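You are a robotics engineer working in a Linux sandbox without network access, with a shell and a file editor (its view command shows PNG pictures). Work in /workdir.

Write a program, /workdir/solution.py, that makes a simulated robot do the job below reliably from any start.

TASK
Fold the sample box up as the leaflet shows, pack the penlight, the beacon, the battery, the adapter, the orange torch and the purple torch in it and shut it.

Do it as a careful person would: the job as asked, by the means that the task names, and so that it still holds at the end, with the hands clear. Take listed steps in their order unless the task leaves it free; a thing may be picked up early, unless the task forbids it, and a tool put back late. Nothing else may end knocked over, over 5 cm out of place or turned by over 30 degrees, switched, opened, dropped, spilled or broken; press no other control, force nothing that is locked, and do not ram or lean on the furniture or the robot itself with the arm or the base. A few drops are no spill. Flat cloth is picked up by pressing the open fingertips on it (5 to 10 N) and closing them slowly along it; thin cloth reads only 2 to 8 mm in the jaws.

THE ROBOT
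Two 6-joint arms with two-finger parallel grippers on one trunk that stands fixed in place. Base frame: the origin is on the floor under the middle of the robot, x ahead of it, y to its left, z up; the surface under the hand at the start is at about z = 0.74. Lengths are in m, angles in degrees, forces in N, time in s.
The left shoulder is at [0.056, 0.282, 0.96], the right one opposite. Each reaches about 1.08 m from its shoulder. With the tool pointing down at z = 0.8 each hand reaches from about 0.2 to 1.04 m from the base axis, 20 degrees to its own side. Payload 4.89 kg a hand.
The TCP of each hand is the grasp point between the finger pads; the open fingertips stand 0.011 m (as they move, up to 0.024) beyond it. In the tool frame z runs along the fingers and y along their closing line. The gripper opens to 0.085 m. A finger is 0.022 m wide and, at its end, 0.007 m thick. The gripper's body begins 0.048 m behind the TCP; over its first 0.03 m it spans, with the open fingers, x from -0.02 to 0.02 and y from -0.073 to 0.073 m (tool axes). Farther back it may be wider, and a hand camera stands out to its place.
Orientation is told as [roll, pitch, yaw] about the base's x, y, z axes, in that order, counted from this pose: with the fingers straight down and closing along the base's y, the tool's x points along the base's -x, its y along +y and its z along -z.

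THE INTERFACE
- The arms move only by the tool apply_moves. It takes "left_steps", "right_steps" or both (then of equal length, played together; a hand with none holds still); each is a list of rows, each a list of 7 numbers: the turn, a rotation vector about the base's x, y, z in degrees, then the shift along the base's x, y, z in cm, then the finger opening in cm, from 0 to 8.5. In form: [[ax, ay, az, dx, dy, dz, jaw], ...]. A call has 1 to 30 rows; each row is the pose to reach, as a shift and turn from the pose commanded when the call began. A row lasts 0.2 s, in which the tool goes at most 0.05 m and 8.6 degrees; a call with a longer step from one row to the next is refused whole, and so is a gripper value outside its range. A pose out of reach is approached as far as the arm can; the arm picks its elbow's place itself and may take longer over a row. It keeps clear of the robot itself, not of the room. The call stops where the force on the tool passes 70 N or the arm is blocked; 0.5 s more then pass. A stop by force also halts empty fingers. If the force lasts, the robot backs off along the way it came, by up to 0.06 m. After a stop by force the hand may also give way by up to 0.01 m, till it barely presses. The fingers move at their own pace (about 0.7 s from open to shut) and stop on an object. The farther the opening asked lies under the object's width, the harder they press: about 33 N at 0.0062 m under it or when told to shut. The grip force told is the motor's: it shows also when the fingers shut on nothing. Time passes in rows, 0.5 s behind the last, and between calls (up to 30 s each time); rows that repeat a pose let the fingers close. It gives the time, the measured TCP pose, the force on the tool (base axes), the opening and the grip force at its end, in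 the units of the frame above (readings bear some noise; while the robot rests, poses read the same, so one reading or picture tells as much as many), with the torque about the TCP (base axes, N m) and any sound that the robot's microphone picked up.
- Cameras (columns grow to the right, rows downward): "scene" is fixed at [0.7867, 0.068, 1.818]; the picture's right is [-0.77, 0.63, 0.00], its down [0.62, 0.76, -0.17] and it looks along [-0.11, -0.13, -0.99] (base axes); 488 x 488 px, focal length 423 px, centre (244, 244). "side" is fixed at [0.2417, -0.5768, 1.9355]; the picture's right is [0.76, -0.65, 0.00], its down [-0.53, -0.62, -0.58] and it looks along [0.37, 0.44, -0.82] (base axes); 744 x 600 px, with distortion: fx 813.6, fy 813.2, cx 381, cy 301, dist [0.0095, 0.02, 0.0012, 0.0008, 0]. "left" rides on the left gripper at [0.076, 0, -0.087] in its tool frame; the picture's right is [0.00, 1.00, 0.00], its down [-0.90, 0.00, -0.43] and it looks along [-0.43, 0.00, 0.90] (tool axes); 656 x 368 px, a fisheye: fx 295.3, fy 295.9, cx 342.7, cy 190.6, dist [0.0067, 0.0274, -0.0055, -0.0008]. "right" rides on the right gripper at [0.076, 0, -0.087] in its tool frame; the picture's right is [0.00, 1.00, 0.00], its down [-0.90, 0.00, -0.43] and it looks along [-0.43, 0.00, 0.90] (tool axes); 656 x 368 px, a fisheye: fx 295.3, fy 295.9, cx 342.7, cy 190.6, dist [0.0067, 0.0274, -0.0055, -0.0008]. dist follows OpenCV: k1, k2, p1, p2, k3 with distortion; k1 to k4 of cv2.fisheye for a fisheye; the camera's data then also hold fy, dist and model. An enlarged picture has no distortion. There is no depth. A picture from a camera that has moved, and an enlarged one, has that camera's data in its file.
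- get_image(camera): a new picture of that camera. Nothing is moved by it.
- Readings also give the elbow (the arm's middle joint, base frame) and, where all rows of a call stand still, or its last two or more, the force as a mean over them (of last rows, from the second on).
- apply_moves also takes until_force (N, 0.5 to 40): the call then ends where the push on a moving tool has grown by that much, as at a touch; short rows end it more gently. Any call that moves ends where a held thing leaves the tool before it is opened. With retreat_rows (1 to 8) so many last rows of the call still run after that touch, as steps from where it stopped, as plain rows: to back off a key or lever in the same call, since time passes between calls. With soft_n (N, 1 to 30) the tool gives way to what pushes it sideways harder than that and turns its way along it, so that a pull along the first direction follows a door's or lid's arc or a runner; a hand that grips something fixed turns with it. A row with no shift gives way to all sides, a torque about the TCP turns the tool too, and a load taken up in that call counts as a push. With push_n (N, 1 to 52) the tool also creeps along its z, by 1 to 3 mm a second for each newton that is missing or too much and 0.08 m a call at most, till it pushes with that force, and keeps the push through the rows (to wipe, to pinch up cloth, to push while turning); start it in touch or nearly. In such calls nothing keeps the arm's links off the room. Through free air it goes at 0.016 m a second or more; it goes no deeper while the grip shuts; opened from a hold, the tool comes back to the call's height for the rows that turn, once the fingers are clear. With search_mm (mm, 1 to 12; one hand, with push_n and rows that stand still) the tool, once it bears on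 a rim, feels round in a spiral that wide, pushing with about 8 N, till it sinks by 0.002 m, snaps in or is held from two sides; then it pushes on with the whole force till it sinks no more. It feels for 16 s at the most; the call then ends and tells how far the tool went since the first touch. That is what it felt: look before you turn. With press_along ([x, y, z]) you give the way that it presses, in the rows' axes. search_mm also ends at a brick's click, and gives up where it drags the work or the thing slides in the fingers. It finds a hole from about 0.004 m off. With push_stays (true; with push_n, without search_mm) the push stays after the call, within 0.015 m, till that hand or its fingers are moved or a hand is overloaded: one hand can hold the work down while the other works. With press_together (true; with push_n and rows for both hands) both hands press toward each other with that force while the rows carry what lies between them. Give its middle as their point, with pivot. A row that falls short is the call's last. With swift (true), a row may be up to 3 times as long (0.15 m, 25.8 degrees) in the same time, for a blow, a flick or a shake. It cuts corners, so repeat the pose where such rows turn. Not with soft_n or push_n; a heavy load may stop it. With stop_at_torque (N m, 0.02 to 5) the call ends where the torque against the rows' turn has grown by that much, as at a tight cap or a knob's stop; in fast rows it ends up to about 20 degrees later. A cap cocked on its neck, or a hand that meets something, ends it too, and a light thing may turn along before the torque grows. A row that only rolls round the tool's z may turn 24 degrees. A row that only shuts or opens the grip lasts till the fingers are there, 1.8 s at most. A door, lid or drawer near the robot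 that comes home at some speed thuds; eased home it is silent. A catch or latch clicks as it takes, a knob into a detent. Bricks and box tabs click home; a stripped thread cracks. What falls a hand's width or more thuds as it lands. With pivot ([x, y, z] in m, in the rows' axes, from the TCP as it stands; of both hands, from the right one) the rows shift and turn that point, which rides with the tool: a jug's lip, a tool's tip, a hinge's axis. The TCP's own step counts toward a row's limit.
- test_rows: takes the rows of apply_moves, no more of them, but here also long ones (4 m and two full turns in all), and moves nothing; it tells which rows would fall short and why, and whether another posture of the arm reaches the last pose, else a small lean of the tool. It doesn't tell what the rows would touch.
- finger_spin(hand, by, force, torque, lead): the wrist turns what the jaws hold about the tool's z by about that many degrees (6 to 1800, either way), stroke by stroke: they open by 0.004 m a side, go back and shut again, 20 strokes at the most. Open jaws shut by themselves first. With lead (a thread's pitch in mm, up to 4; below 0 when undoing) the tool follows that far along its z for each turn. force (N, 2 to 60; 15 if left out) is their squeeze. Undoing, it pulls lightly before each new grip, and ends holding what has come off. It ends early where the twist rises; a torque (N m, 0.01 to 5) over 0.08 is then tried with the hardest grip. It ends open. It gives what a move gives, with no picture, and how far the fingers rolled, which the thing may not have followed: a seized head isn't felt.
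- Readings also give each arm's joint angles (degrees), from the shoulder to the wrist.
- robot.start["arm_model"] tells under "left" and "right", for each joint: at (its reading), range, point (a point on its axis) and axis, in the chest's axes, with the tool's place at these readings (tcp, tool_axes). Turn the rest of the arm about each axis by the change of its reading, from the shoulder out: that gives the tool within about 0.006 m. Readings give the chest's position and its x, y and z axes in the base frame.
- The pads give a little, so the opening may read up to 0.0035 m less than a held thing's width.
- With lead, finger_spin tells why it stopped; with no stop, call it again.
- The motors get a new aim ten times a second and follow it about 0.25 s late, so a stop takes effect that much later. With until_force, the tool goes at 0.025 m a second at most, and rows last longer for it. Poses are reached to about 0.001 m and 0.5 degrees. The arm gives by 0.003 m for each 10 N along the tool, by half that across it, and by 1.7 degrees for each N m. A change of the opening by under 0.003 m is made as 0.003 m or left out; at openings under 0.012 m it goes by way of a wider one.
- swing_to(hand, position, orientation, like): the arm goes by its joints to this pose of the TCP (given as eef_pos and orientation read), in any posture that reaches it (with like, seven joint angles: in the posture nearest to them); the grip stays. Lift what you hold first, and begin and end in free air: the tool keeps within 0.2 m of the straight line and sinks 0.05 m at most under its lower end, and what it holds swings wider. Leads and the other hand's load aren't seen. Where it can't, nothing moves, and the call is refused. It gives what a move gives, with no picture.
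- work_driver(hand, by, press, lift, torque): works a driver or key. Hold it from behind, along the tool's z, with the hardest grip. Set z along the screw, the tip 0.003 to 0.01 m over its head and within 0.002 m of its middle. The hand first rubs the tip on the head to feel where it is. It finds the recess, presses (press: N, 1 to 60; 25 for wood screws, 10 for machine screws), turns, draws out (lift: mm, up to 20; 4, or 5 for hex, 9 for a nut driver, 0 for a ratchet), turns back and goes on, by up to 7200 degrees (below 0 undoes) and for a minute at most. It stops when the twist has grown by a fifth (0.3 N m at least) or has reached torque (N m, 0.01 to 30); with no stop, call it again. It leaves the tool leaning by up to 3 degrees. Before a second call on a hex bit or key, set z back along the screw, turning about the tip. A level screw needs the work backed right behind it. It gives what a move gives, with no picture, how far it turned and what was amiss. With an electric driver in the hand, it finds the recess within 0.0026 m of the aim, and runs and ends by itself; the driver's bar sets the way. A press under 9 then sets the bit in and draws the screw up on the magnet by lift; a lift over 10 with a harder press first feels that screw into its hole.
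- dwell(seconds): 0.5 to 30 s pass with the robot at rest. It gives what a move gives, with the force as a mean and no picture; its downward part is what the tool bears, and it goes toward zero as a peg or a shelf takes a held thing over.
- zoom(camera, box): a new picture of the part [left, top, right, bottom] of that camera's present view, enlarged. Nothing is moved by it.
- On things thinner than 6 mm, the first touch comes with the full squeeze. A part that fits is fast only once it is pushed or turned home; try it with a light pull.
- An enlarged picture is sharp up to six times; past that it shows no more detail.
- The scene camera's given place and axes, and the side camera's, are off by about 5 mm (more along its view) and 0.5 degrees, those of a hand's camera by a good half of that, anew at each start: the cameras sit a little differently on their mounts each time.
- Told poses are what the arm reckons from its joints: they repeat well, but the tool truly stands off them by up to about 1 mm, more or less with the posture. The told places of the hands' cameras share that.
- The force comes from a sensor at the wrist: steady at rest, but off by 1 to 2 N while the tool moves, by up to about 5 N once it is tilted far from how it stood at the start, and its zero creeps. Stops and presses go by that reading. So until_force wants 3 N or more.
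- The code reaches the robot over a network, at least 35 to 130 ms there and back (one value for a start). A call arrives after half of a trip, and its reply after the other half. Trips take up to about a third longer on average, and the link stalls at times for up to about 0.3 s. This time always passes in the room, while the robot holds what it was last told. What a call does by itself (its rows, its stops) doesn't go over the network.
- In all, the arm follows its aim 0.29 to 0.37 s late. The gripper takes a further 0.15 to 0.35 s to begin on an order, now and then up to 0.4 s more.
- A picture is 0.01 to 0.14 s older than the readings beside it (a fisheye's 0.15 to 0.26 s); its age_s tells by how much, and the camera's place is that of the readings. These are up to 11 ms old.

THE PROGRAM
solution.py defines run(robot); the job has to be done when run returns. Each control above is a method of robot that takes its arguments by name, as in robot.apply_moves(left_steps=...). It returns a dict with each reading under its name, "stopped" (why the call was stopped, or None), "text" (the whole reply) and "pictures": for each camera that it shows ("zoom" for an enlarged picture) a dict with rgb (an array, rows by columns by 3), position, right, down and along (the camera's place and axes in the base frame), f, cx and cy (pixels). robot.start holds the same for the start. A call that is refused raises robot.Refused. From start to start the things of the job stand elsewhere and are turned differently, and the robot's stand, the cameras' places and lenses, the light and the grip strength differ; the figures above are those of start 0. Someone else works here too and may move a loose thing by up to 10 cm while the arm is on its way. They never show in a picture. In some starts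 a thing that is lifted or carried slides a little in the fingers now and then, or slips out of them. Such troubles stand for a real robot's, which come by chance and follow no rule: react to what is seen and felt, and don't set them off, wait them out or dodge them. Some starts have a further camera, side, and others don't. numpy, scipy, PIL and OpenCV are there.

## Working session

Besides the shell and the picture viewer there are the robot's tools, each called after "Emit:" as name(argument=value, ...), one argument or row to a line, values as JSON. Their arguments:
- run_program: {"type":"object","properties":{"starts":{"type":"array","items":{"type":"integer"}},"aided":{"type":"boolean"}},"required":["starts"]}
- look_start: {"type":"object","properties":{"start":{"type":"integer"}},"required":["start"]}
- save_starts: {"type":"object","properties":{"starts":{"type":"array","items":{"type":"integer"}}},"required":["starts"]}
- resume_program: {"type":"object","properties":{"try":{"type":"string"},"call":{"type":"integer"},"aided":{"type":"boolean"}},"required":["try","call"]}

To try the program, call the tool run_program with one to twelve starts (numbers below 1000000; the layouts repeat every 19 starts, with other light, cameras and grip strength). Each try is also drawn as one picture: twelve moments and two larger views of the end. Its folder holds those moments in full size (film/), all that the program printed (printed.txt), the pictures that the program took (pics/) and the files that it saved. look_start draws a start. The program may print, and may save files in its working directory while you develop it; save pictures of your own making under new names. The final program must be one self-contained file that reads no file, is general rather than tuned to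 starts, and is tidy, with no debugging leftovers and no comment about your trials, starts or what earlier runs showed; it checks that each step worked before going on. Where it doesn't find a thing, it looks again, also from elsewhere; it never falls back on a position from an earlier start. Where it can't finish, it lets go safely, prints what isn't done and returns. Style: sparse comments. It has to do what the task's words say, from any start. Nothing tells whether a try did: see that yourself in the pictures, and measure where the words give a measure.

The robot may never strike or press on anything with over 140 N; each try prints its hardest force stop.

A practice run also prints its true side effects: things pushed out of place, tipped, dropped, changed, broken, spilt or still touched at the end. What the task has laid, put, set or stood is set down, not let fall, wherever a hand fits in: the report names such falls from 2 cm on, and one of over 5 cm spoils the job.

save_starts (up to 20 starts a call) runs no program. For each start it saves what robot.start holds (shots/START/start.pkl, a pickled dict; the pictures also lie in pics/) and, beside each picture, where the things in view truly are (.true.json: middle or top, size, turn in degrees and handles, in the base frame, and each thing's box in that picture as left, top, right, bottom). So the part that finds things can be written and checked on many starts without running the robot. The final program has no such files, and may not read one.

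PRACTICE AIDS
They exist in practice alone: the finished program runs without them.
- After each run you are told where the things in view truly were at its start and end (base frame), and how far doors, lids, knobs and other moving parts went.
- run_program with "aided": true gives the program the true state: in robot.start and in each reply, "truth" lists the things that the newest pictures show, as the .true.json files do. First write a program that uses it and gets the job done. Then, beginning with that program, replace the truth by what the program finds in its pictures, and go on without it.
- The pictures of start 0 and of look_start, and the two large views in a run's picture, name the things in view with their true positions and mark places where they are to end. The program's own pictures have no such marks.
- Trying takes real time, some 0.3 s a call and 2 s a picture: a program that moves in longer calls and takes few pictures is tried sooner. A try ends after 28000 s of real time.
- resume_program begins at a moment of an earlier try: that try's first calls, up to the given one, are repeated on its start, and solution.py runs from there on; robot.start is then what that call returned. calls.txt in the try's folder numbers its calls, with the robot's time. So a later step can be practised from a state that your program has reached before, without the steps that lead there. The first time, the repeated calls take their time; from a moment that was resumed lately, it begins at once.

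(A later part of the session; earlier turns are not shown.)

```bash
cd /workdir/dev; cat d_arm.py e_bench.py h_run.py z_dbg.py build.py b.sh lg.py
```

```text
Pose = namedtuple('Pose', 'position rotation jaw')
PAD = 0.011


def finger_reach(jaw):
    """How far the fingertips stand beyond the TCP."""
    return 0.0102 + 0.013 * np.sqrt(max(0, 1 - (jaw / 0.085) ** 2))


def tip_pose(point, rotation, jaw=0):
    return Pose(point - rotation[:, 2] * finger_reach(jaw), rotation, jaw)


def raised(pose, by):
    return pose._replace(position=pose.position + UP * by)


def attitude(pose):
    return Rotation.from_matrix(pose.rotation @ FINGERS_DOWN).as_rotvec()


def turn_between(a, b):
    return np.degrees(np.linalg.norm(attitude(b) - attitude(a)))


def blend(a, b, share):
    """Turns go by way of the fingers-down pose, which keeps the wrist off its limits."""
    rotation = Rotation.from_rotvec(attitude(a) * (1 - share) + attitude(b) * share).as_matrix()
    return Pose(a.position * (1 - share) + b.position * share, rotation @ FINGERS_DOWN, b.jaw)


def hand_points(pose, load):
    """Points on the underside of the fingers, what they hold, the knuckles, the body and the camera."""
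    half, reach = pose.jaw / 2, finger_reach(pose.jaw)
    levels = ((0, max(PAD, load), half + 0.007, reach), (0, 0.018, half + 0.028, -0.02),
              (0, 0.04, 0.055, -0.06), (0.076, 0.02, 0.02, -0.07))
    points = [(x + a * dx, b * dy, z) for x, dx, dy, z in levels
              for a in (-1, -0.5, 0, 0.5, 1) for b in (-1, 0, 1)]
    return pose.position + np.array(points) @ pose.rotation.T


def overlap(pose, obstacles, margin, load=0):
    """How far the hand has to rise to be above the obstacle points that come within margin of it."""
    hand = hand_points(pose, load)
    near = cdist(hand[:, :2], obstacles[:, :2]) < margin
    return np.where(near, obstacles[:, 2] - hand[:, 2:], -1).max()


class Arm:
    def __init__(self, robot, side):
        self.robot, self.side, self.camera = robot, side, Camera()
        self.clicks, self.load, self.pin_force = 0, None, 0
        self.outward = 1 if side == 'left' else -1
        self.shoulder = vec(0.06, 0.42 * self.outward, 0.96)
        self.read(robot.start)
        self.aim = Pose(self.position, self.rotation, min(self.opening, 0.085))

    def read(self, reply):
        self.position, self.force = vec(*reply[self.side + '_eef_pos']), vec(*reply[self.side + '_contact_force'])
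        self.rotation = Rotation.from_euler('xyz', reply[self.side + '_orientation'], True).as_matrix() @ FINGERS_DOWN
        self.opening = reply[self.side + '_opening']
        self.tip = self.position + self.rotation[:, 2] * finger_reach(self.opening)
        self.clicks += reply.get('text', '').partition('heard')[2].partition('\n')[0].count('click')

    def spare_reach(self, pose):
        along = pose.rotation[:, 2]
        wrist = pose.position - 0.242 * along - self.shoulder
        bearing = np.arctan2(wrist[1], wrist[0]) + self.outward * np.arcsin(0.133 / np.hypot(*wrist[:2]))
        ahead = vec(np.cos(bearing), np.sin(bearing), 0)
        link = np.cross(np.cross(ahead, UP), along)
        wrist -= 0.1 * link / np.linalg.norm(link) * np.sign(link @ ahead)
        return 0.817 - np.hypot(wrist @ ahead, wrist[2])

    def reachable(self, pose):
        """The pose, leant towards the shoulder if it is out of reach otherwise."""
        axis = np.cross(pose.position - self.shoulder, UP)
        for degrees in range(0, 31, 2):
            leant = pose._replace(rotation=turn(axis / np.linalg.norm(axis), degrees) @ pose.rotation)
            if self.spare_reach(leant) > 0.005:
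                break
        return leant

    def sync(self, loaded=False):
        """Take the measured pose for the commanded one, less what the arm gives under its load."""
        along = self.rotation[:, 2]
        give = 0.00015 * (self.force + along * (self.force @ along)) * loaded
        self.aim = Pose(self.position - give, self.rotation, self.aim.jaw)

    def steps(self, rows):
        return {self.side + '_steps': [
            [*Rotation.from_matrix(row.rotation @ self.aim.rotation.T).as_rotvec(degrees=True).tolist(),
             *((row.position - self.aim.position) * 100).tolist(), float(row.jaw * 100)] for row in rows]}

    def send(self, rows, **how):
        return self.arrive(rows, self.robot.apply_moves(**self.steps(rows), **how), how)

    def arrive(self, rows, reply, how=()):
        """Take in the reply to these rows; gives why they were cut short, if they were."""
        self.read(reply)
        self.aim, stopped = rows[-1], reply['stopped']
        if not stopped and 'push_n' not in how and np.linalg.norm(self.position - self.aim.position) > 0.015:
            stopped = 'it fell short'
        if stopped or 'push_n' in how:
            self.sync(loaded=not stopped)
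        return stopped

    def move(self, *poses, step=0.045, rest=0, **how):
        """Go through the poses; True if a touch that was asked for ended it."""
        rows = []
        for a, b in zip((self.aim, *poses), poses):
            count = int(max(np.linalg.norm(b.position - a.position) / step, turn_between(a, b) / 8.4)) + 1
            rows += [blend(a, b, (k + 1) / count) for k in range(count)]
        rows += rows[-1:] * rest
        for first in range(0, len(rows), 30):
            batch = rows[first:first + 30]
            stopped = self.send(batch, **how)
            if not stopped:
                continue
            if 'held thing' in stopped:
                reached = np.argmin([np.linalg.norm(row.position - self.position) for row in batch])
                return self.move(*rows[first + reached:], step=step, **how)
            if 'until_force' in how and 'as was asked' in stopped:
                return True
            raise Failed(f'the {self.side} arm stopped: {stopped}')
        return False

    def touch(self, pose, force=4, step=0.004):
        return self.move(pose, step=step, until_force=force)

    def press(self, force, way, *poses, **how):
        self.move(*poses or [self.aim], rest=0 if poses else 4, push_n=force, press_along=way.tolist(), **how)

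    def pin(self, force=None, pull=0):
        """Stay pressing down, and pull sideways with no more than is asked."""
        self.wait(0.5)
        self.pin_force = force or self.pin_force
        eased = self.aim._replace(position=self.aim.position + (self.force + pull) * (0.0006, 0.0004, 0))
        self.press(self.pin_force, -UP, eased, eased, eased, push_stays=True)

    def withdraw(self, *poses, step=0.015):
        """Move out of a loaded touch into free air."""
        self.move(*poses, step=step, rest=1)
        self.sync()

    def set_jaw(self, jaw):
        self.move(self.aim._replace(jaw=min(jaw, 0.085)), rest=1)

    def wait(self, seconds):
        self.read(self.robot.dwell(seconds=seconds))

    def look(self):
        self.wait(0.5)
        return View(self.robot.get_image(camera=self.side)['pictures'][self.side], self.camera)


def move_together(one, its_rows, other, other_rows):
    reply = one.robot.apply_moves(**one.steps(its_rows), **other.steps(other_rows))
    stops = one.arrive(its_rows, reply), other.arrive(other_rows, reply)
    if any(stops):
        raise Failed(f'the arms stopped: {stops[0] or stops[1]}')


SIDES, WINGS = ('near side', 'far side'), ('near wing', 'far wing')
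EARS = ('near front ear', 'far front ear', 'near back ear', 'far back ear')
LID_UP = {'back': 40, 'lid': 1, 'flap': 46, 'near wing': 93, 'far wing': 93}
SPRUNG_OPEN = {**LID_UP, 'back': 60, 'lid': 55}


class Bench:
    """The two arms, and what is known of the box, the leaflet, the items and the bare table."""

    def __init__(self, robot):
        self.robot, self.arms = robot, [Arm(robot, side) for side in HANDS]
        self.box, self.leaflet, self.items, self.bare = None, None, {}, np.zeros(MAP_SHAPE, bool)

    @property
    def front(self):
        return self.arms[self.box.handed > 0]

    @property
    def back(self):
        return self.arms[self.box.handed < 0]

    def other(self, arm):
        return self.arms[arm is self.arms[0]]

    def at(self, point, tool, jaw=0):
        return tip_pose(self.box.world(point), tool, jaw)

    def offset(self, pose, by):
        return pose._replace(position=pose.position + self.box.axes @ by)

    def expect(self, folds):
        self.box = self.box.with_folds(folds)

    def way(self, arm):
        """The side of the box, along its y, that this arm works from."""
        return -1 if arm is self.front else 1

    def obstacles(self, box=None):
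        return np.vstack([thing.surface() for thing in (box or self.box, self.leaflet) if thing])

    def corners(self, start, end, load):
        """The way from start to end, clear of the leaflet and, with a load, round the raised lid."""
        if not self.leaflet:
            return np.array([start, end])
        ahead, aside = -0.035 - load / 2, Leaflet.HALF + 0.11
        exits = [(ahead, y, 0) for y in (-aside, aside, *self.leaflet.local([start, end])[:, 1])]
        round_lid = [(x, y, 0) for x in (-0.13, 0.13) for y in (0.06, 0.36)]
        nodes = np.vstack([start, end, self.leaflet.world(exits), self.box.world(round_lid)]) * (1, 1, 0)
        lines = np.linspace(nodes[:, None], nodes[None], 30)
        x, y, _ = self.leaflet.local(lines).T
        toll = 1 + 1000 * np.minimum(x - ahead, aside - abs(y)).clip(0)
        if load and self.box.folds.get('back', 0) > 15:
            toll += 4 * (abs(self.box.local(lines)[..., :2] - (0, 0.215)) < (0.125, 0.14)).all(-1).T
        _, before = shortest_path(toll.mean(-1) * cdist(nodes, nodes) + 0.005, indices=1, return_predecessors=True)
        order = [0]
        while order[-1] != 1:
            order.append(before[order[-1]])
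        return nodes[order]

    def route(self, arm, goal, load):
        """Poses on the way to the goal, which keep to this arm's side of the other hand."""
        corners = self.corners(arm.aim.position, goal.position, load)
        run = np.r_[0, np.cumsum(np.linalg.norm(np.diff(corners[:, :2], axis=0), axis=1) + 1e-6)]
        count = int(max(run[-1] / 0.035, turn_between(arm.aim, goal) / 8)) + 1
        path, way = [blend(arm.aim, goal, k / count) for k in range(count + 1)], self.way(arm)
        for k, pose in enumerate(path[1:-1], 1):
            pose.position[:2] = [np.interp(run[-1] * k / count, run, corners[:, i]) for i in (0, 1)]
            x, y, _ = (pose.position - self.other(arm).tip) @ self.box.axes
            if abs(x) < 0.125:
                path[k] = self.offset(pose, (0, way * max(0, 0.1 - way * y), 0))
        return path

    def travel(self, arm, goal, load=0):
        """Go up, across and down; load is the half length of what the hand holds."""
        path, obstacles, margin = self.route(arm, goal, load), self.obstacles(), 0.023 if load else 0.015
        heights = [pose.position[2] + max(overlap(pose, obstacles, 0.025, load) + margin, 0) for pose in path]
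        heights = np.maximum(maximum_filter1d(heights, 3), TABLE + 0.075)
        arm.move(*(arm.reachable(raised(pose, height - pose.position[2])) for pose, height in zip(path, heights)), goal)

    def hover(self, arm, point, yaw=0):
        self.travel(arm, arm.reachable(self.at(point, self.box.tool(yaw))))

    def park(self, arm, clear_of=None):
        way = self.way(arm)
        out, height = (0.30, 0.18) if arm is self.front else (0.40, 0.24)
        if clear_of:
            out = max(out, way * self.box.local(clear_of.position)[1] + 0.33)
        if np.linalg.norm(self.box.local(arm.tip) - (-0.02, way * out, height)) > 0.04:
            self.hover(arm, (-0.02, way * out, height))

    def note(self, views):
        """Map the bare table and keep the best sighting of each item in these views."""
        seen = [sight_items(view, self.box) for view in views]
        for name in KINDS:
            sightings = [sighting for found in seen for sighting in found[name]
                         if sighting.doubt < CLEAR_SIGHT or name not in self.items]
            if sightings:
                self.items[name] = min(sightings, key=lambda sighting: sighting.doubt + 0.004 * sighting.slant)
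        for view in views:
            self.bare |= view.plan(view.table, MAP_CORNER, MAP_SHAPE, MAP_CELL, 0) > 0.5

    def locate(self, *arms, unknown=(), or_else=(), slack=0.03):
        """Fit the box to new views, which it gives. Unknown creases may be at any angle; or_else is a second guess."""
        def likeliest(*changes):
            """The box as it is expected, unless one of the changes fits clearly better."""
            return min(box, *map(box.with_folds, changes),
                       key=lambda guess: sum(view.mismatch(guess) for view in views) + 100 * (guess is not box))

        for _ in range(3):
            views, box = [arm.look() for arm in arms], self.box
            box = likeliest(dict(or_else))
            for name in unknown:
                box = likeliest(*({name: angle} for angle in range(-40 * (name in EARS), 101, 10)))
            loose = [name for name, angle in box.folds.items() if angle not in (0, 90) or name in unknown]
            box = (fit_box(views, box, loose, slack=slack)
                   or fit_box(views, search_box(views, box.folds, box.pose[2] + np.arange(-45, 46, 3)), loose))
            if box:
                self.box = box
                return views
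            for arm in arms:
                arm.move(arm.reachable(raised(arm.aim, 0.05)))
        raise Failed('the box is not to be seen')

    def review(self, unknown=(), or_else=()):
        """Look the box and the items over from both sides."""
        for arm in self.arms:
            self.park(arm)
        self.note(self.locate(*self.arms, unknown=unknown, or_else=or_else))

    def hold(self, arm, y, force):
        """Pin the box to the table at y, leaning away from the other hand, which checks the place."""
        way, helper = self.way(arm), self.other(arm)
        for _ in range(3):
            tool = self.box.tool(-90 * way, lean_y=26 * way)
            self.travel(arm, self.at((0, y, 0.018), tool, 0.03))
            if arm.touch(self.at((0, y, -0.004), tool, 0.03)):
                arm.press(force, -UP)
                arm.pin(force)
            self.hover(helper, (0.02, y - 0.13 * way, 0.14))
            self.locate(helper)
            if np.linalg.norm(self.box.local(arm.tip) - (0, y, 0.005)) < 0.009:
                return
            self.let_go(arm)
        raise Failed('the box could not be held down')

    def let_go(self, arm):
        arm.withdraw(raised(arm.aim, 0.07), step=0.02)


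def find_blank(bench):
    """Find the blank, then view it from several sides to learn how the cameras sit."""
    views = [View(bench.robot.start['pictures'][arm.side], arm.camera) for arm in bench.arms]
    for x, y in ((0.6, 0.3), (0.72, 0.2), (0.5, 0.2), (0.6, 0.4)):
        bench.box = fit_box(views, search_box(views, {}, range(-180, 180, 3)), calibrate=True)
        if bench.box:
            for arm in bench.arms:
                bench.park(arm)
                views.append(arm.look())
            for arm, point, yaw in ((bench.front, (0.02, -0.02, 0.14), 0), (bench.front, (0, -0.12, 0.15), 90),
                                    (bench.back, (0, 0.27, 0.15), -90), (bench.back, (0.02, 0.18, 0.14), 0)):
                bench.hover(arm, point, yaw)
                views.append(arm.look())
            bench.box = fit_box(views, bench.box, calibrate=True)
        if bench.box:
            bench.note(views)
            bench.leaflet = search_leaflet(bench.bare, bench.box)
            return
        for arm in bench.arms:
            arm.move(Pose(vec(x, y * arm.outward, TABLE + 0.3), FINGERS_DOWN, 0))
        views = [arm.look() for arm in bench.arms]
    raise Failed('the blank is not to be seen')


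# what is done, by which function, and the creases that it leaves at any angle when it is broken off
STEPS = (
    ('finding the blank', find_blank, ()),
    ('making room', make_room, ()),
    ('folding up the sides', fold_sides, SIDES),
    ('folding in the ears', fold_ears, EARS),
    ('rolling the front wall', roll_front_wall, ('front', 'top', 'inner')),
    ('creasing the wings and the flap', crease_lid, (*WINGS, 'flap')),
    ('raising the back wall and the lid', raise_lid, ('back',)),
    ('packing', pack, ()),
    ('shutting the box', shut, ('back', 'lid')),
)


def succeeds(action, *arguments):
    try:
        action(*arguments)
    except Exception as error:
        print(f'Trouble: {error}')
        return False
    return True


def draw_back(arm):
    arm.wait(0.5)
    arm.sync()
    if arm.aim.jaw == 0 and arm.opening > 0.0015 and not holds(arm):
        arm.set_jaw(arm.opening + 0.012)
    arm.withdraw(arm.reachable(arm.aim._replace(position=arm.aim.position - 0.07 * arm.rotation[:, 2])))


def release(bench):
    """Draw the hands back, the one that pins the box last, and put back what they hold."""
    for arm in sorted(bench.arms, key=lambda arm: arm.force[2]):
        succeeds(draw_back, arm)
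    for arm in bench.arms:
        succeeds(put_back, bench, arm)


def start_afresh(bench, creases):
    if bench.leaflet:
        bench.review(creases)
        if bench.box.folds.get('back', 0) < 15:
            make_room(bench)


def carry_out(bench, step, creases):
    """Do a step, starting it afresh after trouble; True if it got done."""
    for attempt in range(3):
        if (not attempt or succeeds(start_afresh, bench, creases)) and succeeds(step, bench):
            return True
        release(bench)
    return False


def run(robot):
    bench = Bench(robot)
    for index, (_, step, creases) in enumerate(STEPS):
        if not carry_out(bench, step, creases):
            print('Not done:', '; '.join(title for title, *_ in STEPS[index:]))
            return
    print('The box is folded, packed and shut.')


# ---------------- development hooks ----------------
import base64, pickle, time, traceback
np.set_printoptions(precision=1, suppress=True, linewidth=220)
class _R:
    def __init__(s, r): s._r, s.calls, s.T, s.fresh, s.t = r, BASE_CALLS, {}, set(), 0; s._note(r.start)
    def _note(s, r):
        s.t = r.get('time', s.t)
        if 'left_contact_force' in r: s.last = r
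        if r.get('truth'): s.fresh = set()
        for t in r.get('truth') or []:
            n = t['name'].replace('sample box ', '')
            if n == 'torch' and n in s.fresh and s.T[n]['centre'] != t['centre']: n = 'torch2'
            s.T[n] = t; s.fresh.add(n)
    def __getattr__(s, n):
        f = getattr(s._r, n)
        if n in ('start', 'Refused'): return f
        def g(**k):
            s.calls += 1; r = f(**k); s._note(r)
            st = r.get('stopped')
            if st and 'as was asked' not in st: P('STOP', st[:150], *[_B[0].box.local(r[h + '_eef_pos']) * 1e3 for h in HANDS if h in st and _B[0].box])
            for l in r.get('text', '').split('\n'):
                if 'heard' in l or 'short' in l: P(l[:150])
            return r
        return g
_B = [None, 0, ('side',)]
FINE = (8,)
def P(*a, lvl=0):
    line = f'[{_B[0].robot.calls} {_B[0].robot.t:.0f}s] ' + ' '.join(map(str, a))
    with open('log.txt', 'a') as f: f.write(line + '\n')
def _short(n): return ''.join(w[0] for w in n.split()) if ' ' in n else n
def _true_folds(b):
    r = b.robot; near, far = ('left', 'right')[::b.box.handed]
    m = lambda n: n.replace(near, 'near').replace(far, 'far').replace('lid wing', 'wing').replace('lid flap', 'flap').replace('wall top', 'top').replace(' wall', '')
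    return {m(n): r.T[n]['now'] for n in r.fresh if 'now' in r.T[n]}
def _wrap(owner, name, after):
    f = owner[name] if isinstance(owner, dict) else getattr(owner, name)
    def g(*a, **k):
        out = f(*a, **k); after(out, *a, **k); return out
    owner.__setitem__(name, g) if isinstance(owner, dict) else setattr(owner, name, g)
def _located(out, b, *a, **k):
    r = b.robot; t = _true_folds(b); e = ''
    if 'sample box' in r.fresh: e = f"err {(b.box.pose[:2] - r.T['sample box']['centre'][:2]) @ b.box.axes[:2, :2] * 1e3}"
    P('locate', b.box.pose * (1e3, 1e3, 1), e, 'm%d c%d' % fit_box.info[:2], *[f"{_short(n)}={b.box.folds.get(n, 0):.0f}/{t.get(n, np.nan):.0f}" for n in PANELS if b.box.folds.get(n, 0) not in (0, 90) or abs(t.get(n, b.box.folds.get(n, 0)) - b.box.folds.get(n, 0)) > 2])
_wrap(Bench, 'locate', _located)
_wrap(globals(), 'fit_box', lambda out, *a, **k: setattr(fit_box, 'info', fit_box.info) or (out is None and P('nofit', *fit_box.info[:3])))
def _moved(out, arm, rows, **how):
    b = _B[0]
    o = np.array(b.robot.last[b.other(arm).side + '_contact_force'])
    if b.box is not None and (VERBOSE or np.linalg.norm(arm.force) > 12 and 'push_n' not in how):
        P('  mv', arm.side[0], len(rows), 'tip', b.box.local(arm.tip) * 1e3, 'f', arm.force @ b.box.axes, 'j%.0f' % (arm.opening * 1e3), *how, *(['o', o @ b.box.axes] if np.linalg.norm(o) > 8 else []), lvl=1)
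_wrap(Arm, 'send', _moved)
_send = Arm.send
def _fine(arm, rows, **how):
    b = _B[0]
    if VERBOSE < 2 or how or _B[1] not in FINE or np.linalg.norm(rows[0].position - rows[min(1, len(rows) - 1)].position) > 0.0085: return _send(arm, rows, **how)
    for i in range(0, len(rows), 4):
        st = _send(arm, rows[i:i + 4])
        b.robot.get_image(camera='scene'); t = _true_folds(b)
        P('     ', *[f'{_short(n)}={v:.0f}' for n, v in sorted(t.items()) if abs(v) > 1], 'y=%.0f' % (1e3 * b.box.local(b.robot.T['sample box']['centre'])[1]))
        if st: return st
Arm.send = _fine
_together = move_together
def move_together(a, ra, c, rc):
    b = _B[0]; n = 2 if VERBOSE > 1 else 30
    for i in range(0, len(ra), n):
        _together(a, ra[i:i + n], c, rc[i:i + n]); _moved(None, a, ra); _moved(None, c, rc)
        if VERBOSE > 1:
            b.robot.get_image(camera='scene'); t = _true_folds(b); P('     ', *[f'{_short(n)}={v:.0f}' for n, v in sorted(t.items()) if abs(v) > 1], 'y=%.0f' % (1e3 * b.box.local(b.robot.T['sample box']['centre'])[1]))
_wrap(Edge, 'peel', lambda out, e, *a: P('peel edge %.1f end %.1f/%.0f' % (out * 1e3, (e.polar()[0] - e.length) * 1e3, e.polar()[1])))
def _found(out, b, name):
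    r = b.robot; ts = [r.T[n] for n in r.fresh if n.rstrip('2') == name.split()[-1]]
    e = min(((out.centre - t['centre'][:2]) * 1e3 for t in ts), key=np.linalg.norm) if ts else ''
    P('found', name, out.centre * 1e3, 'err', e, 'size', measure_patch.sizes[out.slant] * 1e3, 'slant %.2f doubt %.1f' % (out.slant, out.doubt * 1e3))
_wrap(globals(), 'find_item', _found)
_wrap(globals(), 'pick_up', lambda out, b, n, **k: P('picked', n, out[0].side, 'w%.1f' % (out[0].opening * 1e3)))
_wrap(globals(), 'set_down', lambda out, arm, pose, *a, **k: P('set', 'it', out, 'dz %.1f' % ((arm.position[2] - pose.position[2] - .06) * 1e3), 'w%.1f' % (arm.opening * 1e3)))
_wrap(globals(), 'relocate', lambda out, b, n, *a: out and P('relocated', n, b.items[n].centre * 1e3))
_wrap(globals(), 'free_place', lambda out, b, n, sh: out is None and P('NO PLACE', n))
_wrap(globals(), 'slide_blank', lambda out, b, s: P('slid', s * 1e3))
def _survey(out, b, arm):
    r = b.robot; n = r.calls
    cv2.imwrite(f'floor{n:03d}.png', out[1].astype(np.uint8) * 255)
    P('survey', ''.join(k[0] if k[0] in 'ao' else k[:2] for k in KINDS if k in out[0]), *[f"{n[:3]}{np.round(b.box.local(r.T[n]['centre']) * 1e3).astype(int)}" for n in sorted(r.fresh) if n.rstrip('2') in ('penlight', 'beacon', 'battery', 'adapter', 'torch') and max(abs(b.box.local(r.T[n]['centre'])[:2])) < 0.1 and _new(n, r.T[n]['centre'])])
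_seen = {}
def _new(n, c):
    n = n.rstrip('2'); old = _seen.setdefault(n, []); new = all(np.linalg.norm(np.subtract(c, o)) > 0.004 for o in old); old.append(c); return new
_wrap(globals(), 'survey_box', _survey)
_wrap(globals(), 'drag_home', lambda out, b, arm, c, s: P('slot DRAG', c * 1e3, np.multiply(s[:2], 1e3)))
_wrap(globals(), 'survey_box', lambda out, b, arm: len(out[0]) == 6 and P('extents', *[f"{n[:3]}{np.r_[v.mean(0) - KINDS[n].slot[:2], abs(v[:, 0]).max(), v[:, 1].min()] * 1e3}" for n, v in out[0].items() if len(v)]))
_wrap(globals(), 'choose_slot', lambda out, n, *a: (max(abs(np.subtract(out, KINDS[n].slot))) > 0.003) and P('slot', n, np.multiply(out, (1e3, 1e3, 1))))
def _save(b, i):
    st = dict(i=i, calls=b.robot.calls, box=(tuple(b.box.pose), b.box.folds) if b.box else None, items={k: tuple(v) for k, v in b.items.items()}, bare=np.packbits(b.bare), leaflet=b.leaflet and tuple(b.leaflet.pose),
              arms=[(tuple(a.aim), a.camera.table, a.camera.mount) for a in b.arms])
    pickle.dump(st, open(f'state{i}.pkl', 'wb'))
def _load(b):
    st = pickle.loads(base64.b64decode(STATE)); b.box = Box(*st['box'][0], st['box'][1]); b.items = {k: Sighting(*v) for k, v in st['items'].items()}
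    b.bare = np.unpackbits(st['bare'])[:b.bare.size].reshape(MAP_SHAPE) > 0
    b.leaflet = Leaflet(*st['leaflet']) if st.get('leaflet') else search_leaflet(b.bare, b.box)
    for a, (aim, table, mount) in zip(b.arms, st['arms']): a.aim = Pose(*aim) if 'RESYNC' not in globals() else a.aim._replace(jaw=0); a.camera.table = table; a.camera.mount = mount
    return st['i']
def _traced(step):
    def g(b):
        try: step(b)
        except Exception as error:
            P('FAILED', repr(error) if not isinstance(error, Failed) else error, [f'{f.name}:{f.lineno}' for f in traceback.extract_tb(error.__traceback__)][1:]); raise
    return g
def run(robot):
    robot = _R(robot); b = _B[0] = Bench(robot); first = _load(b) if STATE else 0
    for i, (title, step, creases) in enumerate(STEPS[:LAST + 1]):
        if i < first: continue
        _save(b, i); P('==', i, title); _B[1] = i
        if 'RESYNC' in globals() and i == first:
            if i == 8: b.expect({name: 90 for name in PANELS if name != 'base'}); b.review(('lid', 'back'), or_else=SPRUNG_OPEN)
            else: b.review(creases)
        if not carry_out(b, _traced(step), creases): print('FAILED', title); return
        if i == 0: _located(None, b); P('mounts', [np.r_[a.camera.mount[:3] * 1e3, np.degrees(a.camera.mount[3:])] for a in b.arms], 'missing', [k for k in KINDS if k not in b.items])
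    _save(b, LAST + 1); P('done'); print('done')
# build.py final | build.py dev [last=8] [verbose=0] [run step]
import sys, glob, base64, pickle, py_compile
a = sys.argv[1:] + [None] * 6
src = ''.join(open(f'/workdir/dev/{f}.py').read() for f in ('a_geo', 'b_vis', 'c_items', 'd_arm', 'e_bench', 'f_carry', 'f_pack', 'g_fold', 'h_run'))
if a[0] == 'final':
    src = ''.join(l for l in src.splitlines(True) if '#DBG' not in l)
else:
    state, calls = '', 0
    if a[3]:
        d = sorted(glob.glob(f'/workdir/runs/{a[3]}*'))[0]; raw = open(f'{d}/state{a[4]}.pkl', 'rb').read(); state = base64.b64encode(raw).decode(); calls = pickle.loads(raw)['calls']
        if a[5]: calls = int(a[5]); src += '\nRESYNC = 1'
        print('resume', d.split('/')[-1], calls)
    src += f'\nLAST, VERBOSE, BASE_CALLS, STATE = {int(a[1] or 8)}, {int(a[2] or 0)}, {calls}, {state!r}\n' + open('/workdir/dev/z_dbg.py').read()
open('/workdir/solution.py', 'w').write(src); py_compile.compile('/workdir/solution.py', doraise=True); print(len(src.splitlines()), 'lines')
python3 br.py $1 | sed -E 's/ns9[3-6] fs9[3-6] //; s/ns8[7-9] nfe(8[6-9]|9[01]) fs(8[89]|90) ffe8[3-9] nbe9[2-7] fbe9[2-7] //; s/flap4[45] nw9[0-4] fw9[0-4] //; s/back2[5-7] back3[7-9] //; s/S[0-9] //g; s/(pen|bea|bat|ada|tor)\[[^]]*\] //g'
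import sys, glob, os, re
# lg.py RUN|last[N] [steps with moves] [steps to show at all]
runs = sorted(glob.glob('/workdir/runs/*'))
a = sys.argv[1]
runs = runs[-int(a[4:] or 1):] if a.startswith('last') else glob.glob(f'/workdir/runs/{a}*')
fine = sys.argv[2] if len(sys.argv) > 2 else ''
only = sys.argv[3] if len(sys.argv) > 3 else '012345678'
for run in runs:
    print('#####', run.split('/')[-1]); step = ''; out = []; last = {}
    for l in open(run + '/log.txt'):
        l = re.sub(r' +', ' ', l.rstrip()).replace('[ ', '[')
        if ' == ' in l: step = l.split(' == ')[1][0]; l = l[:l.index(' == ') + 5]
        if 'held thing' in l and step not in '17': continue
        detail = ' mv ' in l or re.match(r'\[\d+ \d+s\]( \w+=-?\d+)*$', l)
        if detail and step not in fine: continue
        if step not in only and 'FAILED' not in l and 'STOP' not in l: continue
        if detail and ' mv ' not in l:
            for k, v in re.findall(r'(\w+)=(-?\d+)', l):
                if last.get(k) != v: out[-1] += f' {k}={v}'; last[k] = v
            continue
        if 'locate' in l:
            def keep(m):
                k, a, b = m.groups(); old = last.get('L' + k); last['L' + k] = int(a)
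                return m.group(0).replace('/nan', '') if old is None or abs(old - int(a)) > 3 or b != 'nan' and abs(int(a) - int(b)) > 4 else ''
            l = re.sub(r' (\w+)=(-?\d+)/(-?\w+)', keep, l)
        l = re.sub(r'stopped in row|; the commanded pose.*|\(the readings.*', '', l)
        out.append(l.replace(' mv ', ' ').replace('push_n press_along', 'push').replace(' j0', '')[:260])
    print('\n'.join(out))
```

```bash
cd /workdir; ls runs | tail -30; cat runs/072_start54/log.txt | head -150
```

```text
063_start33
063_start34
063_start35
063_start36
063_start37
063_start38
063_start39
063_start40
063_start41
063_start45
064_start40
065_start40
066_start40
067_start40
068_start40
069_start28
070_start32
071_start32
072_start46
072_start47
072_start48
072_start49
072_start50
072_start51
072_start52
072_start53
072_start54
072_start55
072_start56
072_start59
[0 0s] == 0 finding the blank
[18 28s] locate [669.9 -96.6  20.8] err [ 0.6 -0.8] m2182 c50
[18 28s] mounts [array([-1.6, -0.2,  3.5,  0.1,  0.2, -0. ]), array([ 1.5,  0.3, -0.7,  0.1, -0.1, -0.4])] missing []
[18 28s] == 1 making room
[22 38s] found orange torch [ 689.3 -317.4] err [3.3 0.6] size [65.5 31. ] slant 0.35 doubt 1.0
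[25 44s] picked orange torch right w26.0
[29 51s] set it True dz 0.8 w35.2
[29 51s] relocated orange torch [ 696. -344.]
[34 55s] locate [670.2 -97.2  20.9] err [ 1.  -0.7] m671 c16
[34 55s] == 2 folding up the sides
[42 70s] locate [670.2 -98.1  20.9] err [ 0.8 -1.5] m181 c5
[53 90s] peel edge -0.2 end -2.2/53
[55 97s]   mv r 19 tip [-63.4 -61.8  16.5] f [-13.5  -1.2  14.4] j0 o [ 4.8 -3.8 41.2]
[69 132s] peel edge -1.9 end -6.7/52
[71 139s]   mv r 19 tip [ 66.  -62.2  22.9] f [10.5  0.9 19.2] j0 o [-4.9  3.1 41.8]
[77 158s] locate [669.  -98.1  21.2] err [-0.4 -1. ] m257 c1 ns=97/95 nfe=-46/-43 nbe=-38/-43 fs=96/95 ffe=-42/nan fbe=-38/-41
[78 160s] STOP stopped in row 4 (left hand): the held thing left the tool; the commanded pose is now the measured one [ 1.  18.1 70.8]
[79 161s] == 3 folding in the ears
[88 177s] locate [670.3 -98.9  21. ] err [ 0.5 -2.2] m267 c13 ns=97/95 nfe=-45/nan nbe=-35/-43 fs=95/94 ffe=-44/-41 fbe=-38/-41
[101 231s] locate [669.3 -98.3  21.1] err [-0.7 -0. ] m242 c0 ns=90/88 nfe=91/85 nbe=-35/-43 fs=90/88 ffe=92/88 fbe=-38/-41
[102 233s] STOP stopped in row 4 (left hand): the held thing left the tool; the commanded pose is now the measured one [-2.3 30.2 68.6]
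[112 251s] locate [670.8 -97.6  20.7] err [ 1.5 -1.2] m263 c3 ns=90/88 nfe=92/85 nbe=-43/nan fs=89/88 ffe=92/88 fbe=-41/nan
[125 306s] locate [669.5 -96.1  20.7] err [0.8 0.7] m169 c1 ns=89/89 nfe=92/85 nbe=95/94 fs=89/88 ffe=92/88 fbe=95/96
[126 307s] STOP stopped in row 4 (right hand): the held thing left the tool; the commanded pose is now the measured one [  1.3  97.9 152.9] [ -4.5 -30.3  71.5]
[128 312s] == 4 rolling the front wall
[136 325s] locate [670.2 -98.3  20.8] err [ 0.7 -1.6] m228 c1 ns=90/89 nfe=93/85 nbe=95/94 fs=89/88 ffe=91/88 fbe=95/96
[146 346s] peel edge -0.7 end -25.5/52
[167 400s] peel edge 1.1 end -26.0/52
[188 454s] peel edge 0.5 end -25.1/52
[199 489s] FAILED the tabs did not click into their slots ['roll_front_wall:1300']
[203 495s] STOP stopped in row 4 (left hand): the held thing left the tool; the commanded pose is now the measured one [-4.1 71.2 53.9]
[210 507s] locate [667.1 -94.5  20.6] err [ 0.8 -0.9] m697 c13 ns=89/nan nfe=93/85 nbe=95/nan fs=89/nan ffe=91/87 fbe=94/nan
[218 522s] locate [667.2 -95.3  20.6] err [ 0.7 -1.6] m235 c0 ns=90/88 nfe=93/85 nbe=95/94 fs=89/88 ffe=91/87 fbe=94/95
[228 543s] peel edge -0.6 end -11.3/52
[249 596s] peel edge -0.7 end -11.6/51
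[253 614s]   mv r 5 tip [ -0.1 -58.6   5.6] f [-0.2 17.1 -0.8] j0 o [-0.4 -1.3 38. ]
[254 616s]   mv r 11 tip [ -0.3 -75.5   8.1] f [ 0.  13.7  2.5] j0 o [-0.3 -5.1 39.3]
[256 622s] heard: click, click
[256 622s]   mv r 13 tip [  0.3 -75.6   6.3] f [ 1.5 15.8  0.1] j0 o [-0.2 -5.5 39.3]
[259 629s]   mv r 12 tip [  0.5 -88.4  52.3] f [-5.9  1.4 21. ] j0 o [ 0.5 -5.4 38.5]
[261 632s] STOP stopped in row 4 (left hand): the held thing left the tool; the commanded pose is now the measured one [-3.3 45.9 67.4]
[263 637s] == 5 creasing the wings and the flap
[271 650s] locate [667.7 -95.3  20.4] err [1.8 0.1] m171 c6 nbe=95/94 fbe=94/95
[282 670s] peel edge -1.7 end -3.8/53
[299 712s] peel edge -0.5 end -2.6/54
[315 753s] peel edge 0.3 end 0.8/52
[322 763s] locate [666.5 -95.6  20.3] err [ 0.2 -0.7] m68 c2 flap=43/44 nbe=95/94 nw=93/93 fbe=94/95 fw=95/93
[323 765s] STOP stopped in row 4 (right hand): the held thing left the tool; the commanded pose is now the measured one [  0.7 340.  153.1] [ -6.8 195.8  67.8]
[324 766s] == 6 raising the back wall and the lid
[332 779s] locate [666.6 -95.7  20.6] err [ 2.2 -1.6] m249 c4 flap=42/nan nbe=96/nan nw=93/nan fbe=94/95 fw=94/nan
[343 809s] locate [665.9 -96.   20.6] err [ 1.4 -1.6] m341 c10 back=26/nan flap=42/nan nbe=96/nan nw=93/nan fbe=93/95 fw=93/nan
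[351 835s] locate [665.7 -95.9  20.4] err [ 1.3 -1.5] m324 c9 back=39/nan lid=1/nan flap=44/nan nbe=96/nan nw=93/nan fbe=93/95 fw=93/nan
[352 837s] STOP stopped in row 4 (right hand): the held thing left the tool; the commanded pose is now the measured one [-19.8 399.9 262.9] [ -3.1 -28.2  69.5]
[353 838s] == 7 packing
[356 843s] locate [665.2 -94.9  20.6] err [ 1.2 -0.4] m163 c3 back=37/nan lid=2/nan flap=44/44 nbe=96/nan nw=93/nan fbe=96/nan fw=94/nan
[359 846s] locate [664.2 -94.4  20.4] err [0.4 0.5] m134 c5 back=38/39 lid=0/nan flap=44/44 nbe=96/nan nw=93/nan fbe=98/95 fw=93/93
[359 846s] survey 
[363 855s] found penlight [913.9 252.3] err [-0.1 -1.7] size [120.1  17.8] slant 0.35 doubt 1.2
[366 862s] picked penlight left w17.6
[371 868s] locate [665.7 -95.4  20.8] err [ 1.5 -1. ] m363 c4 back=40/39 lid=-2/-0 flap=44/nan nbe=96/94 nw=93/93 fbe=98/95 fw=98/93
[375 876s] set it True dz 3.7 w26.8
[378 878s] locate [666.5 -95.9  20.6] err [ 2.  -1.7] m152 c2 back=39/nan lid=1/nan flap=44/nan nbe=96/nan nw=93/nan fbe=98/95 fw=95/nan
[381 881s] locate [665.3 -95.5  20.4] err [ 1.1 -0.9] m130 c2 back=39/39 lid=-0/nan flap=44/nan nbe=96/nan nw=93/nan fbe=98/95 fw=93/93
[381 881s] survey pe pen[-1 66 12]
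[384 887s] found beacon [845.2 279.4] err [ 2.2 -0.6] size [43.  41.5] slant 0.35 doubt 0.5
[387 894s] picked beacon left w43.2
[393 902s] locate [664.8 -94.4  20.9] err [0.9 0.3] m267 c0 back=40/nan lid=-0/nan flap=44/nan nbe=96/nan nw=93/nan fbe=98/95 fw=93/nan
[397 909s] set it True dz 0.3 w52.0
[401 916s] locate [666.4 -95.7  20.6] err [ 2.  -1.5] m156 c1 back=38/nan lid=1/nan flap=44/nan nbe=96/nan nw=93/nan fbe=98/95 fw=94/nan
[404 919s] locate [665.5 -95.7  20.4] err [ 1.1 -1.2] m132 c2 back=38/39 lid=0/nan flap=44/nan nbe=96/nan nw=93/nan fbe=98/95 fw=93/93
[404 919s] survey pebe bea[ 10 -50  16]
[407 925s] found battery [734.  287.7] err [ 1.  -3.3] size [46.4 28.3] slant 0.34 doubt 0.0
[410 931s] picked battery left w26.0
[416 939s] locate [665.5 -95.7  20.4] err [ 1.2 -1.1] m276 c1 back=40/nan lid=0/nan flap=44/nan nbe=96/nan nw=93/nan fbe=99/95 fw=95/nan
[420 946s] set it True dz -0.1 w35.2
[424 951s] locate [666.7 -95.6  20.6] err [ 2.3 -1.5] m160 c2 back=38/nan lid=1/nan flap=44/nan nbe=96/nan nw=93/nan fbe=99/95 fw=94/nan
[427 954s] locate [665.8 -95.7  20.4] err [ 1.4 -1.3] m130 c2 back=39/39 lid=0/nan flap=44/nan nbe=96/nan nw=93/nan fbe=99/95 fw=93/93
[427 954s] survey pebeba bat[ 41 -17  11]
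[431 961s] found adapter [ 834.  -352.7] err [11.   0.3] size [47.9 35.8] slant 0.31 doubt 0.0
[434 968s] picked adapter right w34.0
[439 973s] locate [664.8 -94.9  20.4] err [ 0.8 -0.2] m489 c7 back=40/nan lid=-1/nan flap=44/nan nbe=96/94 nw=94/nan fbe=99/nan fw=93/nan
[443 980s] set it True dz -1.7 w42.8
[446 983s] locate [665.3 -95.   20.7] err [ 1.2 -0.5] m173 c2 back=38/nan lid=1/nan flap=44/44 nbe=96/nan nw=94/nan fbe=98/nan fw=94/nan
[449 986s] locate [664.2 -94.8  20.4] err [0.3 0.1] m135 c4 back=38/39 lid=-0/nan flap=44/44 nbe=96/nan nw=94/nan fbe=100/95 fw=93/93
[449 986s] survey pebebaa ada[-44 -21  14]
[452 991s] found orange torch [ 696.8 -345.2] err [3.8 0.8] size [67.  29.5] slant 0.35 doubt 2.5
[455 998s] picked orange torch right w25.6
[460 1003s] locate [664.8 -94.4  20.5] err [1.  0.3] m523 c6 back=40/39 lid=-1/nan flap=44/nan nbe=96/94 nw=95/nan fbe=101/95 fw=94/nan
[464 1010s] set it True dz -1.0 w34.4
[467 1013s] locate [665.3 -94.9  20.6] err [ 1.2 -0.4] m169 c3 back=38/nan lid=1/nan flap=44/44 nbe=96/nan nw=95/nan fbe=99/nan fw=94/nan
[470 1016s] locate [664.4 -94.7  20.5] err [0.5 0.2] m132 c4 back=38/39 lid=-0/nan flap=44/44 nbe=96/nan nw=95/nan fbe=99/95 fw=93/93
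[470 1016s] survey pebebaao tor[-42  24  14]
[473 1022s] found purple torch [ 793.3 -429.6] err [4.3 2.4] size [68.5 31. ] slant 0.35 doubt 1.0
[476 1028s] picked purple torch right w26.0
[481 1034s] locate [664.1 -94.7  20.2] err [0.2 0.2] m507 c9 back=39/39 lid=0/nan flap=44/nan nbe=96/94 nw=96/nan fbe=97/95 fw=96/nan
[485 1041s] set it True dz -0.5 w34.4
[488 1044s] locate [665.3 -95.   20.6] err [ 1.3 -0.4] m173 c2 back=37/nan lid=2/nan flap=44/44 nbe=96/nan nw=96/nan fbe=99/nan fw=94/nan
[491 1047s] locate [663.9 -94.8  20.5] err [-0.   0.3] m135 c7 back=38/39 lid=-0/nan flap=44/44 nbe=96/nan nw=96/nan fbe=100/95 fw=93/93
[491 1047s] survey pebebaaopu tor[35 24 14]
[491 1047s] extents pen[ 1.7  0.5 58.5 57. ] bea[  1.7   2.7  31.5 -70.5] bat[ -1.1  -2.3  67.5 -31.5] ada[ -1.9  -1.5  57.  -37.5] ora[-4.9  0.6 72.  12. ] pur[-0.8  0.2 69.  10.5]
[491 1047s] == 8 shutting the box
[496 1053s] locate [664.1 -94.4  20.2] err [0.3 0.5] m501 c10 back=40/nan lid=-1/nan flap=44/44 nbe=96/nan nw=97/nan fbe=100/nan fw=94/nan
[518 1103s] locate [665.5 -95.2  20.8] err [ 1.3 -0.8] m630 c0 back=87/nan lid=91/93 flap=90/87 nw=90/93
[518 1103s] done
```

```bash
cd /workdir; ls runs/072_start54 | head -30; for r in runs/057* runs/063* runs/068* runs/072*; do echo -n "$(basename $r): "; awk '/== 4/{f=1} /== 5/{f=0} f' $r/log.txt | grep -E "peel|click|FAILED" | sed -E 's/^\[([0-9]+) [0-9]+s\] /\1 /; s/peel edge //; s/heard: //' | tr '\n' '|'; echo; done
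```

```text
calls.txt
film
film.png
floor359.png
floor381.png
floor404.png
floor427.png
floor449.png
floor470.png
floor491.png
log.txt
pics
printed.txt
solution.py
state0.pkl
state1.pkl
state2.pkl
state3.pkl
state4.pkl
state5.pkl
state6.pkl
state7.pkl
state8.pkl
state9.pkl
057_start19: 208 -0.8 end -5.1/50|215 click, click|
057_start20: 129 0.1 end -5.8/51|136 click, click|
057_start21: 126 0.3 end -4.3/51|133 click, click|
057_start22: 172 -0.3 end -6.3/51|179 click, click|
057_start23: 125 -1.0 end -6.6/51|139 -15.7 end -26.7/16|146 click, click|
057_start24: 266 -0.8 end -3.7/51|273 click, click|
057_start25: 159 -0.1 end -6.8/51|166 click, click|
057_start26: 110 -1.3 end -6.5/50|117 click, click|
057_start27: 132 -0.2 end -5.3/51|139 click, click|
057_start28: 189 0.1 end -4.3/51|203 -18.3 end -30.4/15|210 click, click|
057_start29: 249 -0.8 end -4.4/51|256 click, click|
057_start30: 109 -1.0 end -5.4/50|116 click, click|
063_start31: 188 -0.2 end -5.8/50|195 click, click|
063_start32: 135 0.4 end -4.4/51|142 click, click|
063_start33: 118 0.0 end -3.7/50|125 click, click|
063_start34: 131 -0.5 end -7.6/51|138 click, click|
063_start35: 135 0.5 end -6.2/51|145 click, click|
063_start36: 146 -0.3 end -6.3/51|153 click, click|
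063_start37: 131 -0.8 end -9.0/51|138 click, click|
063_start38: 203 -0.4 end -6.3/51|209 click, click|
063_start39: 120 1.0 end -6.1/51|127 click, click|
063_start40: 153 -0.0 end -32.3/51|173 0.1 end -20.2/35|194 0.7 end -32.5/51|205 FAILED the tabs did not click into their slots ['roll_front_wall:1265']|249 1.5 end -33.4/52|270 0.2 end -32.1/51|290 -0.0 end -20.2/35|301 FAILED the tabs did not click into their slots ['roll_front_wall:1265']|330 1.5 end -31.6/52|351 0.2 end -31.6/52|372 0.2 end -31.8/51|383 FAILED the tabs did not click into their slots ['roll_front_wall:1265']|
063_start41: 175 -0.8 end -5.7/51|182 click, click|
063_start45: 156 -1.1 end -6.8/51|163 click, click|
068_start40: 163 1.0 end -4.0/51|173 click, click|
072_start46: 147 1.0 end -9.3/52|168 -0.8 end -11.5/51|175 click, click|
072_start47: 206 0.6 end -25.7/52|227 0.3 end -21.3/52|248 0.4 end -3.7/51|255 click, click|
072_start48: 203 0.1 end -17.3/51|224 0.3 end -1.8/51|231 click, click|
072_start49: 130 -0.2 end -27.9/51|151 0.2 end -5.2/51|158 click, click|
072_start50: 195 FAILED something lies in the way of the fingers ['roll_front_wall:1286', 'g:1549', 'peel:1159']|239 0.7 end -5.7/51|246 click, click|
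072_start51: 130 -0.2 end -19.4/52|151 -0.0 end -20.0/52|172 -0.1 end -3.6/51|179 click, click|
072_start52: 130 -0.4 end -21.8/52|151 0.3 end -6.2/51|157 click, click|
072_start53: 140 0.3 end -24.6/51|161 0.3 end -3.7/50|167 click, click|
072_start54: 146 -0.7 end -25.5/52|167 1.1 end -26.0/52|188 0.5 end -25.1/52|199 FAILED the tabs did not click into their slots ['roll_front_wall:1300']|228 -0.6 end -11.3/52|249 -0.7 end -11.6/51|256 click, click|
072_start55: 155 0.6 end -24.1/52|176 0.4 end -7.2/51|183 click, click|
072_start56: 142 -1.1 end -5.5/51|149 click, click|
072_start59: 146 1.0 end -17.1/51|167 0.2 end -17.0/51|188 -0.3 end -16.8/52|199 FAILED the tabs did not click into their slots ['roll_front_wall:1300']|228 0.8 end -12.5/52|249 -0.2 end -7.4/51|256 click, click|
```

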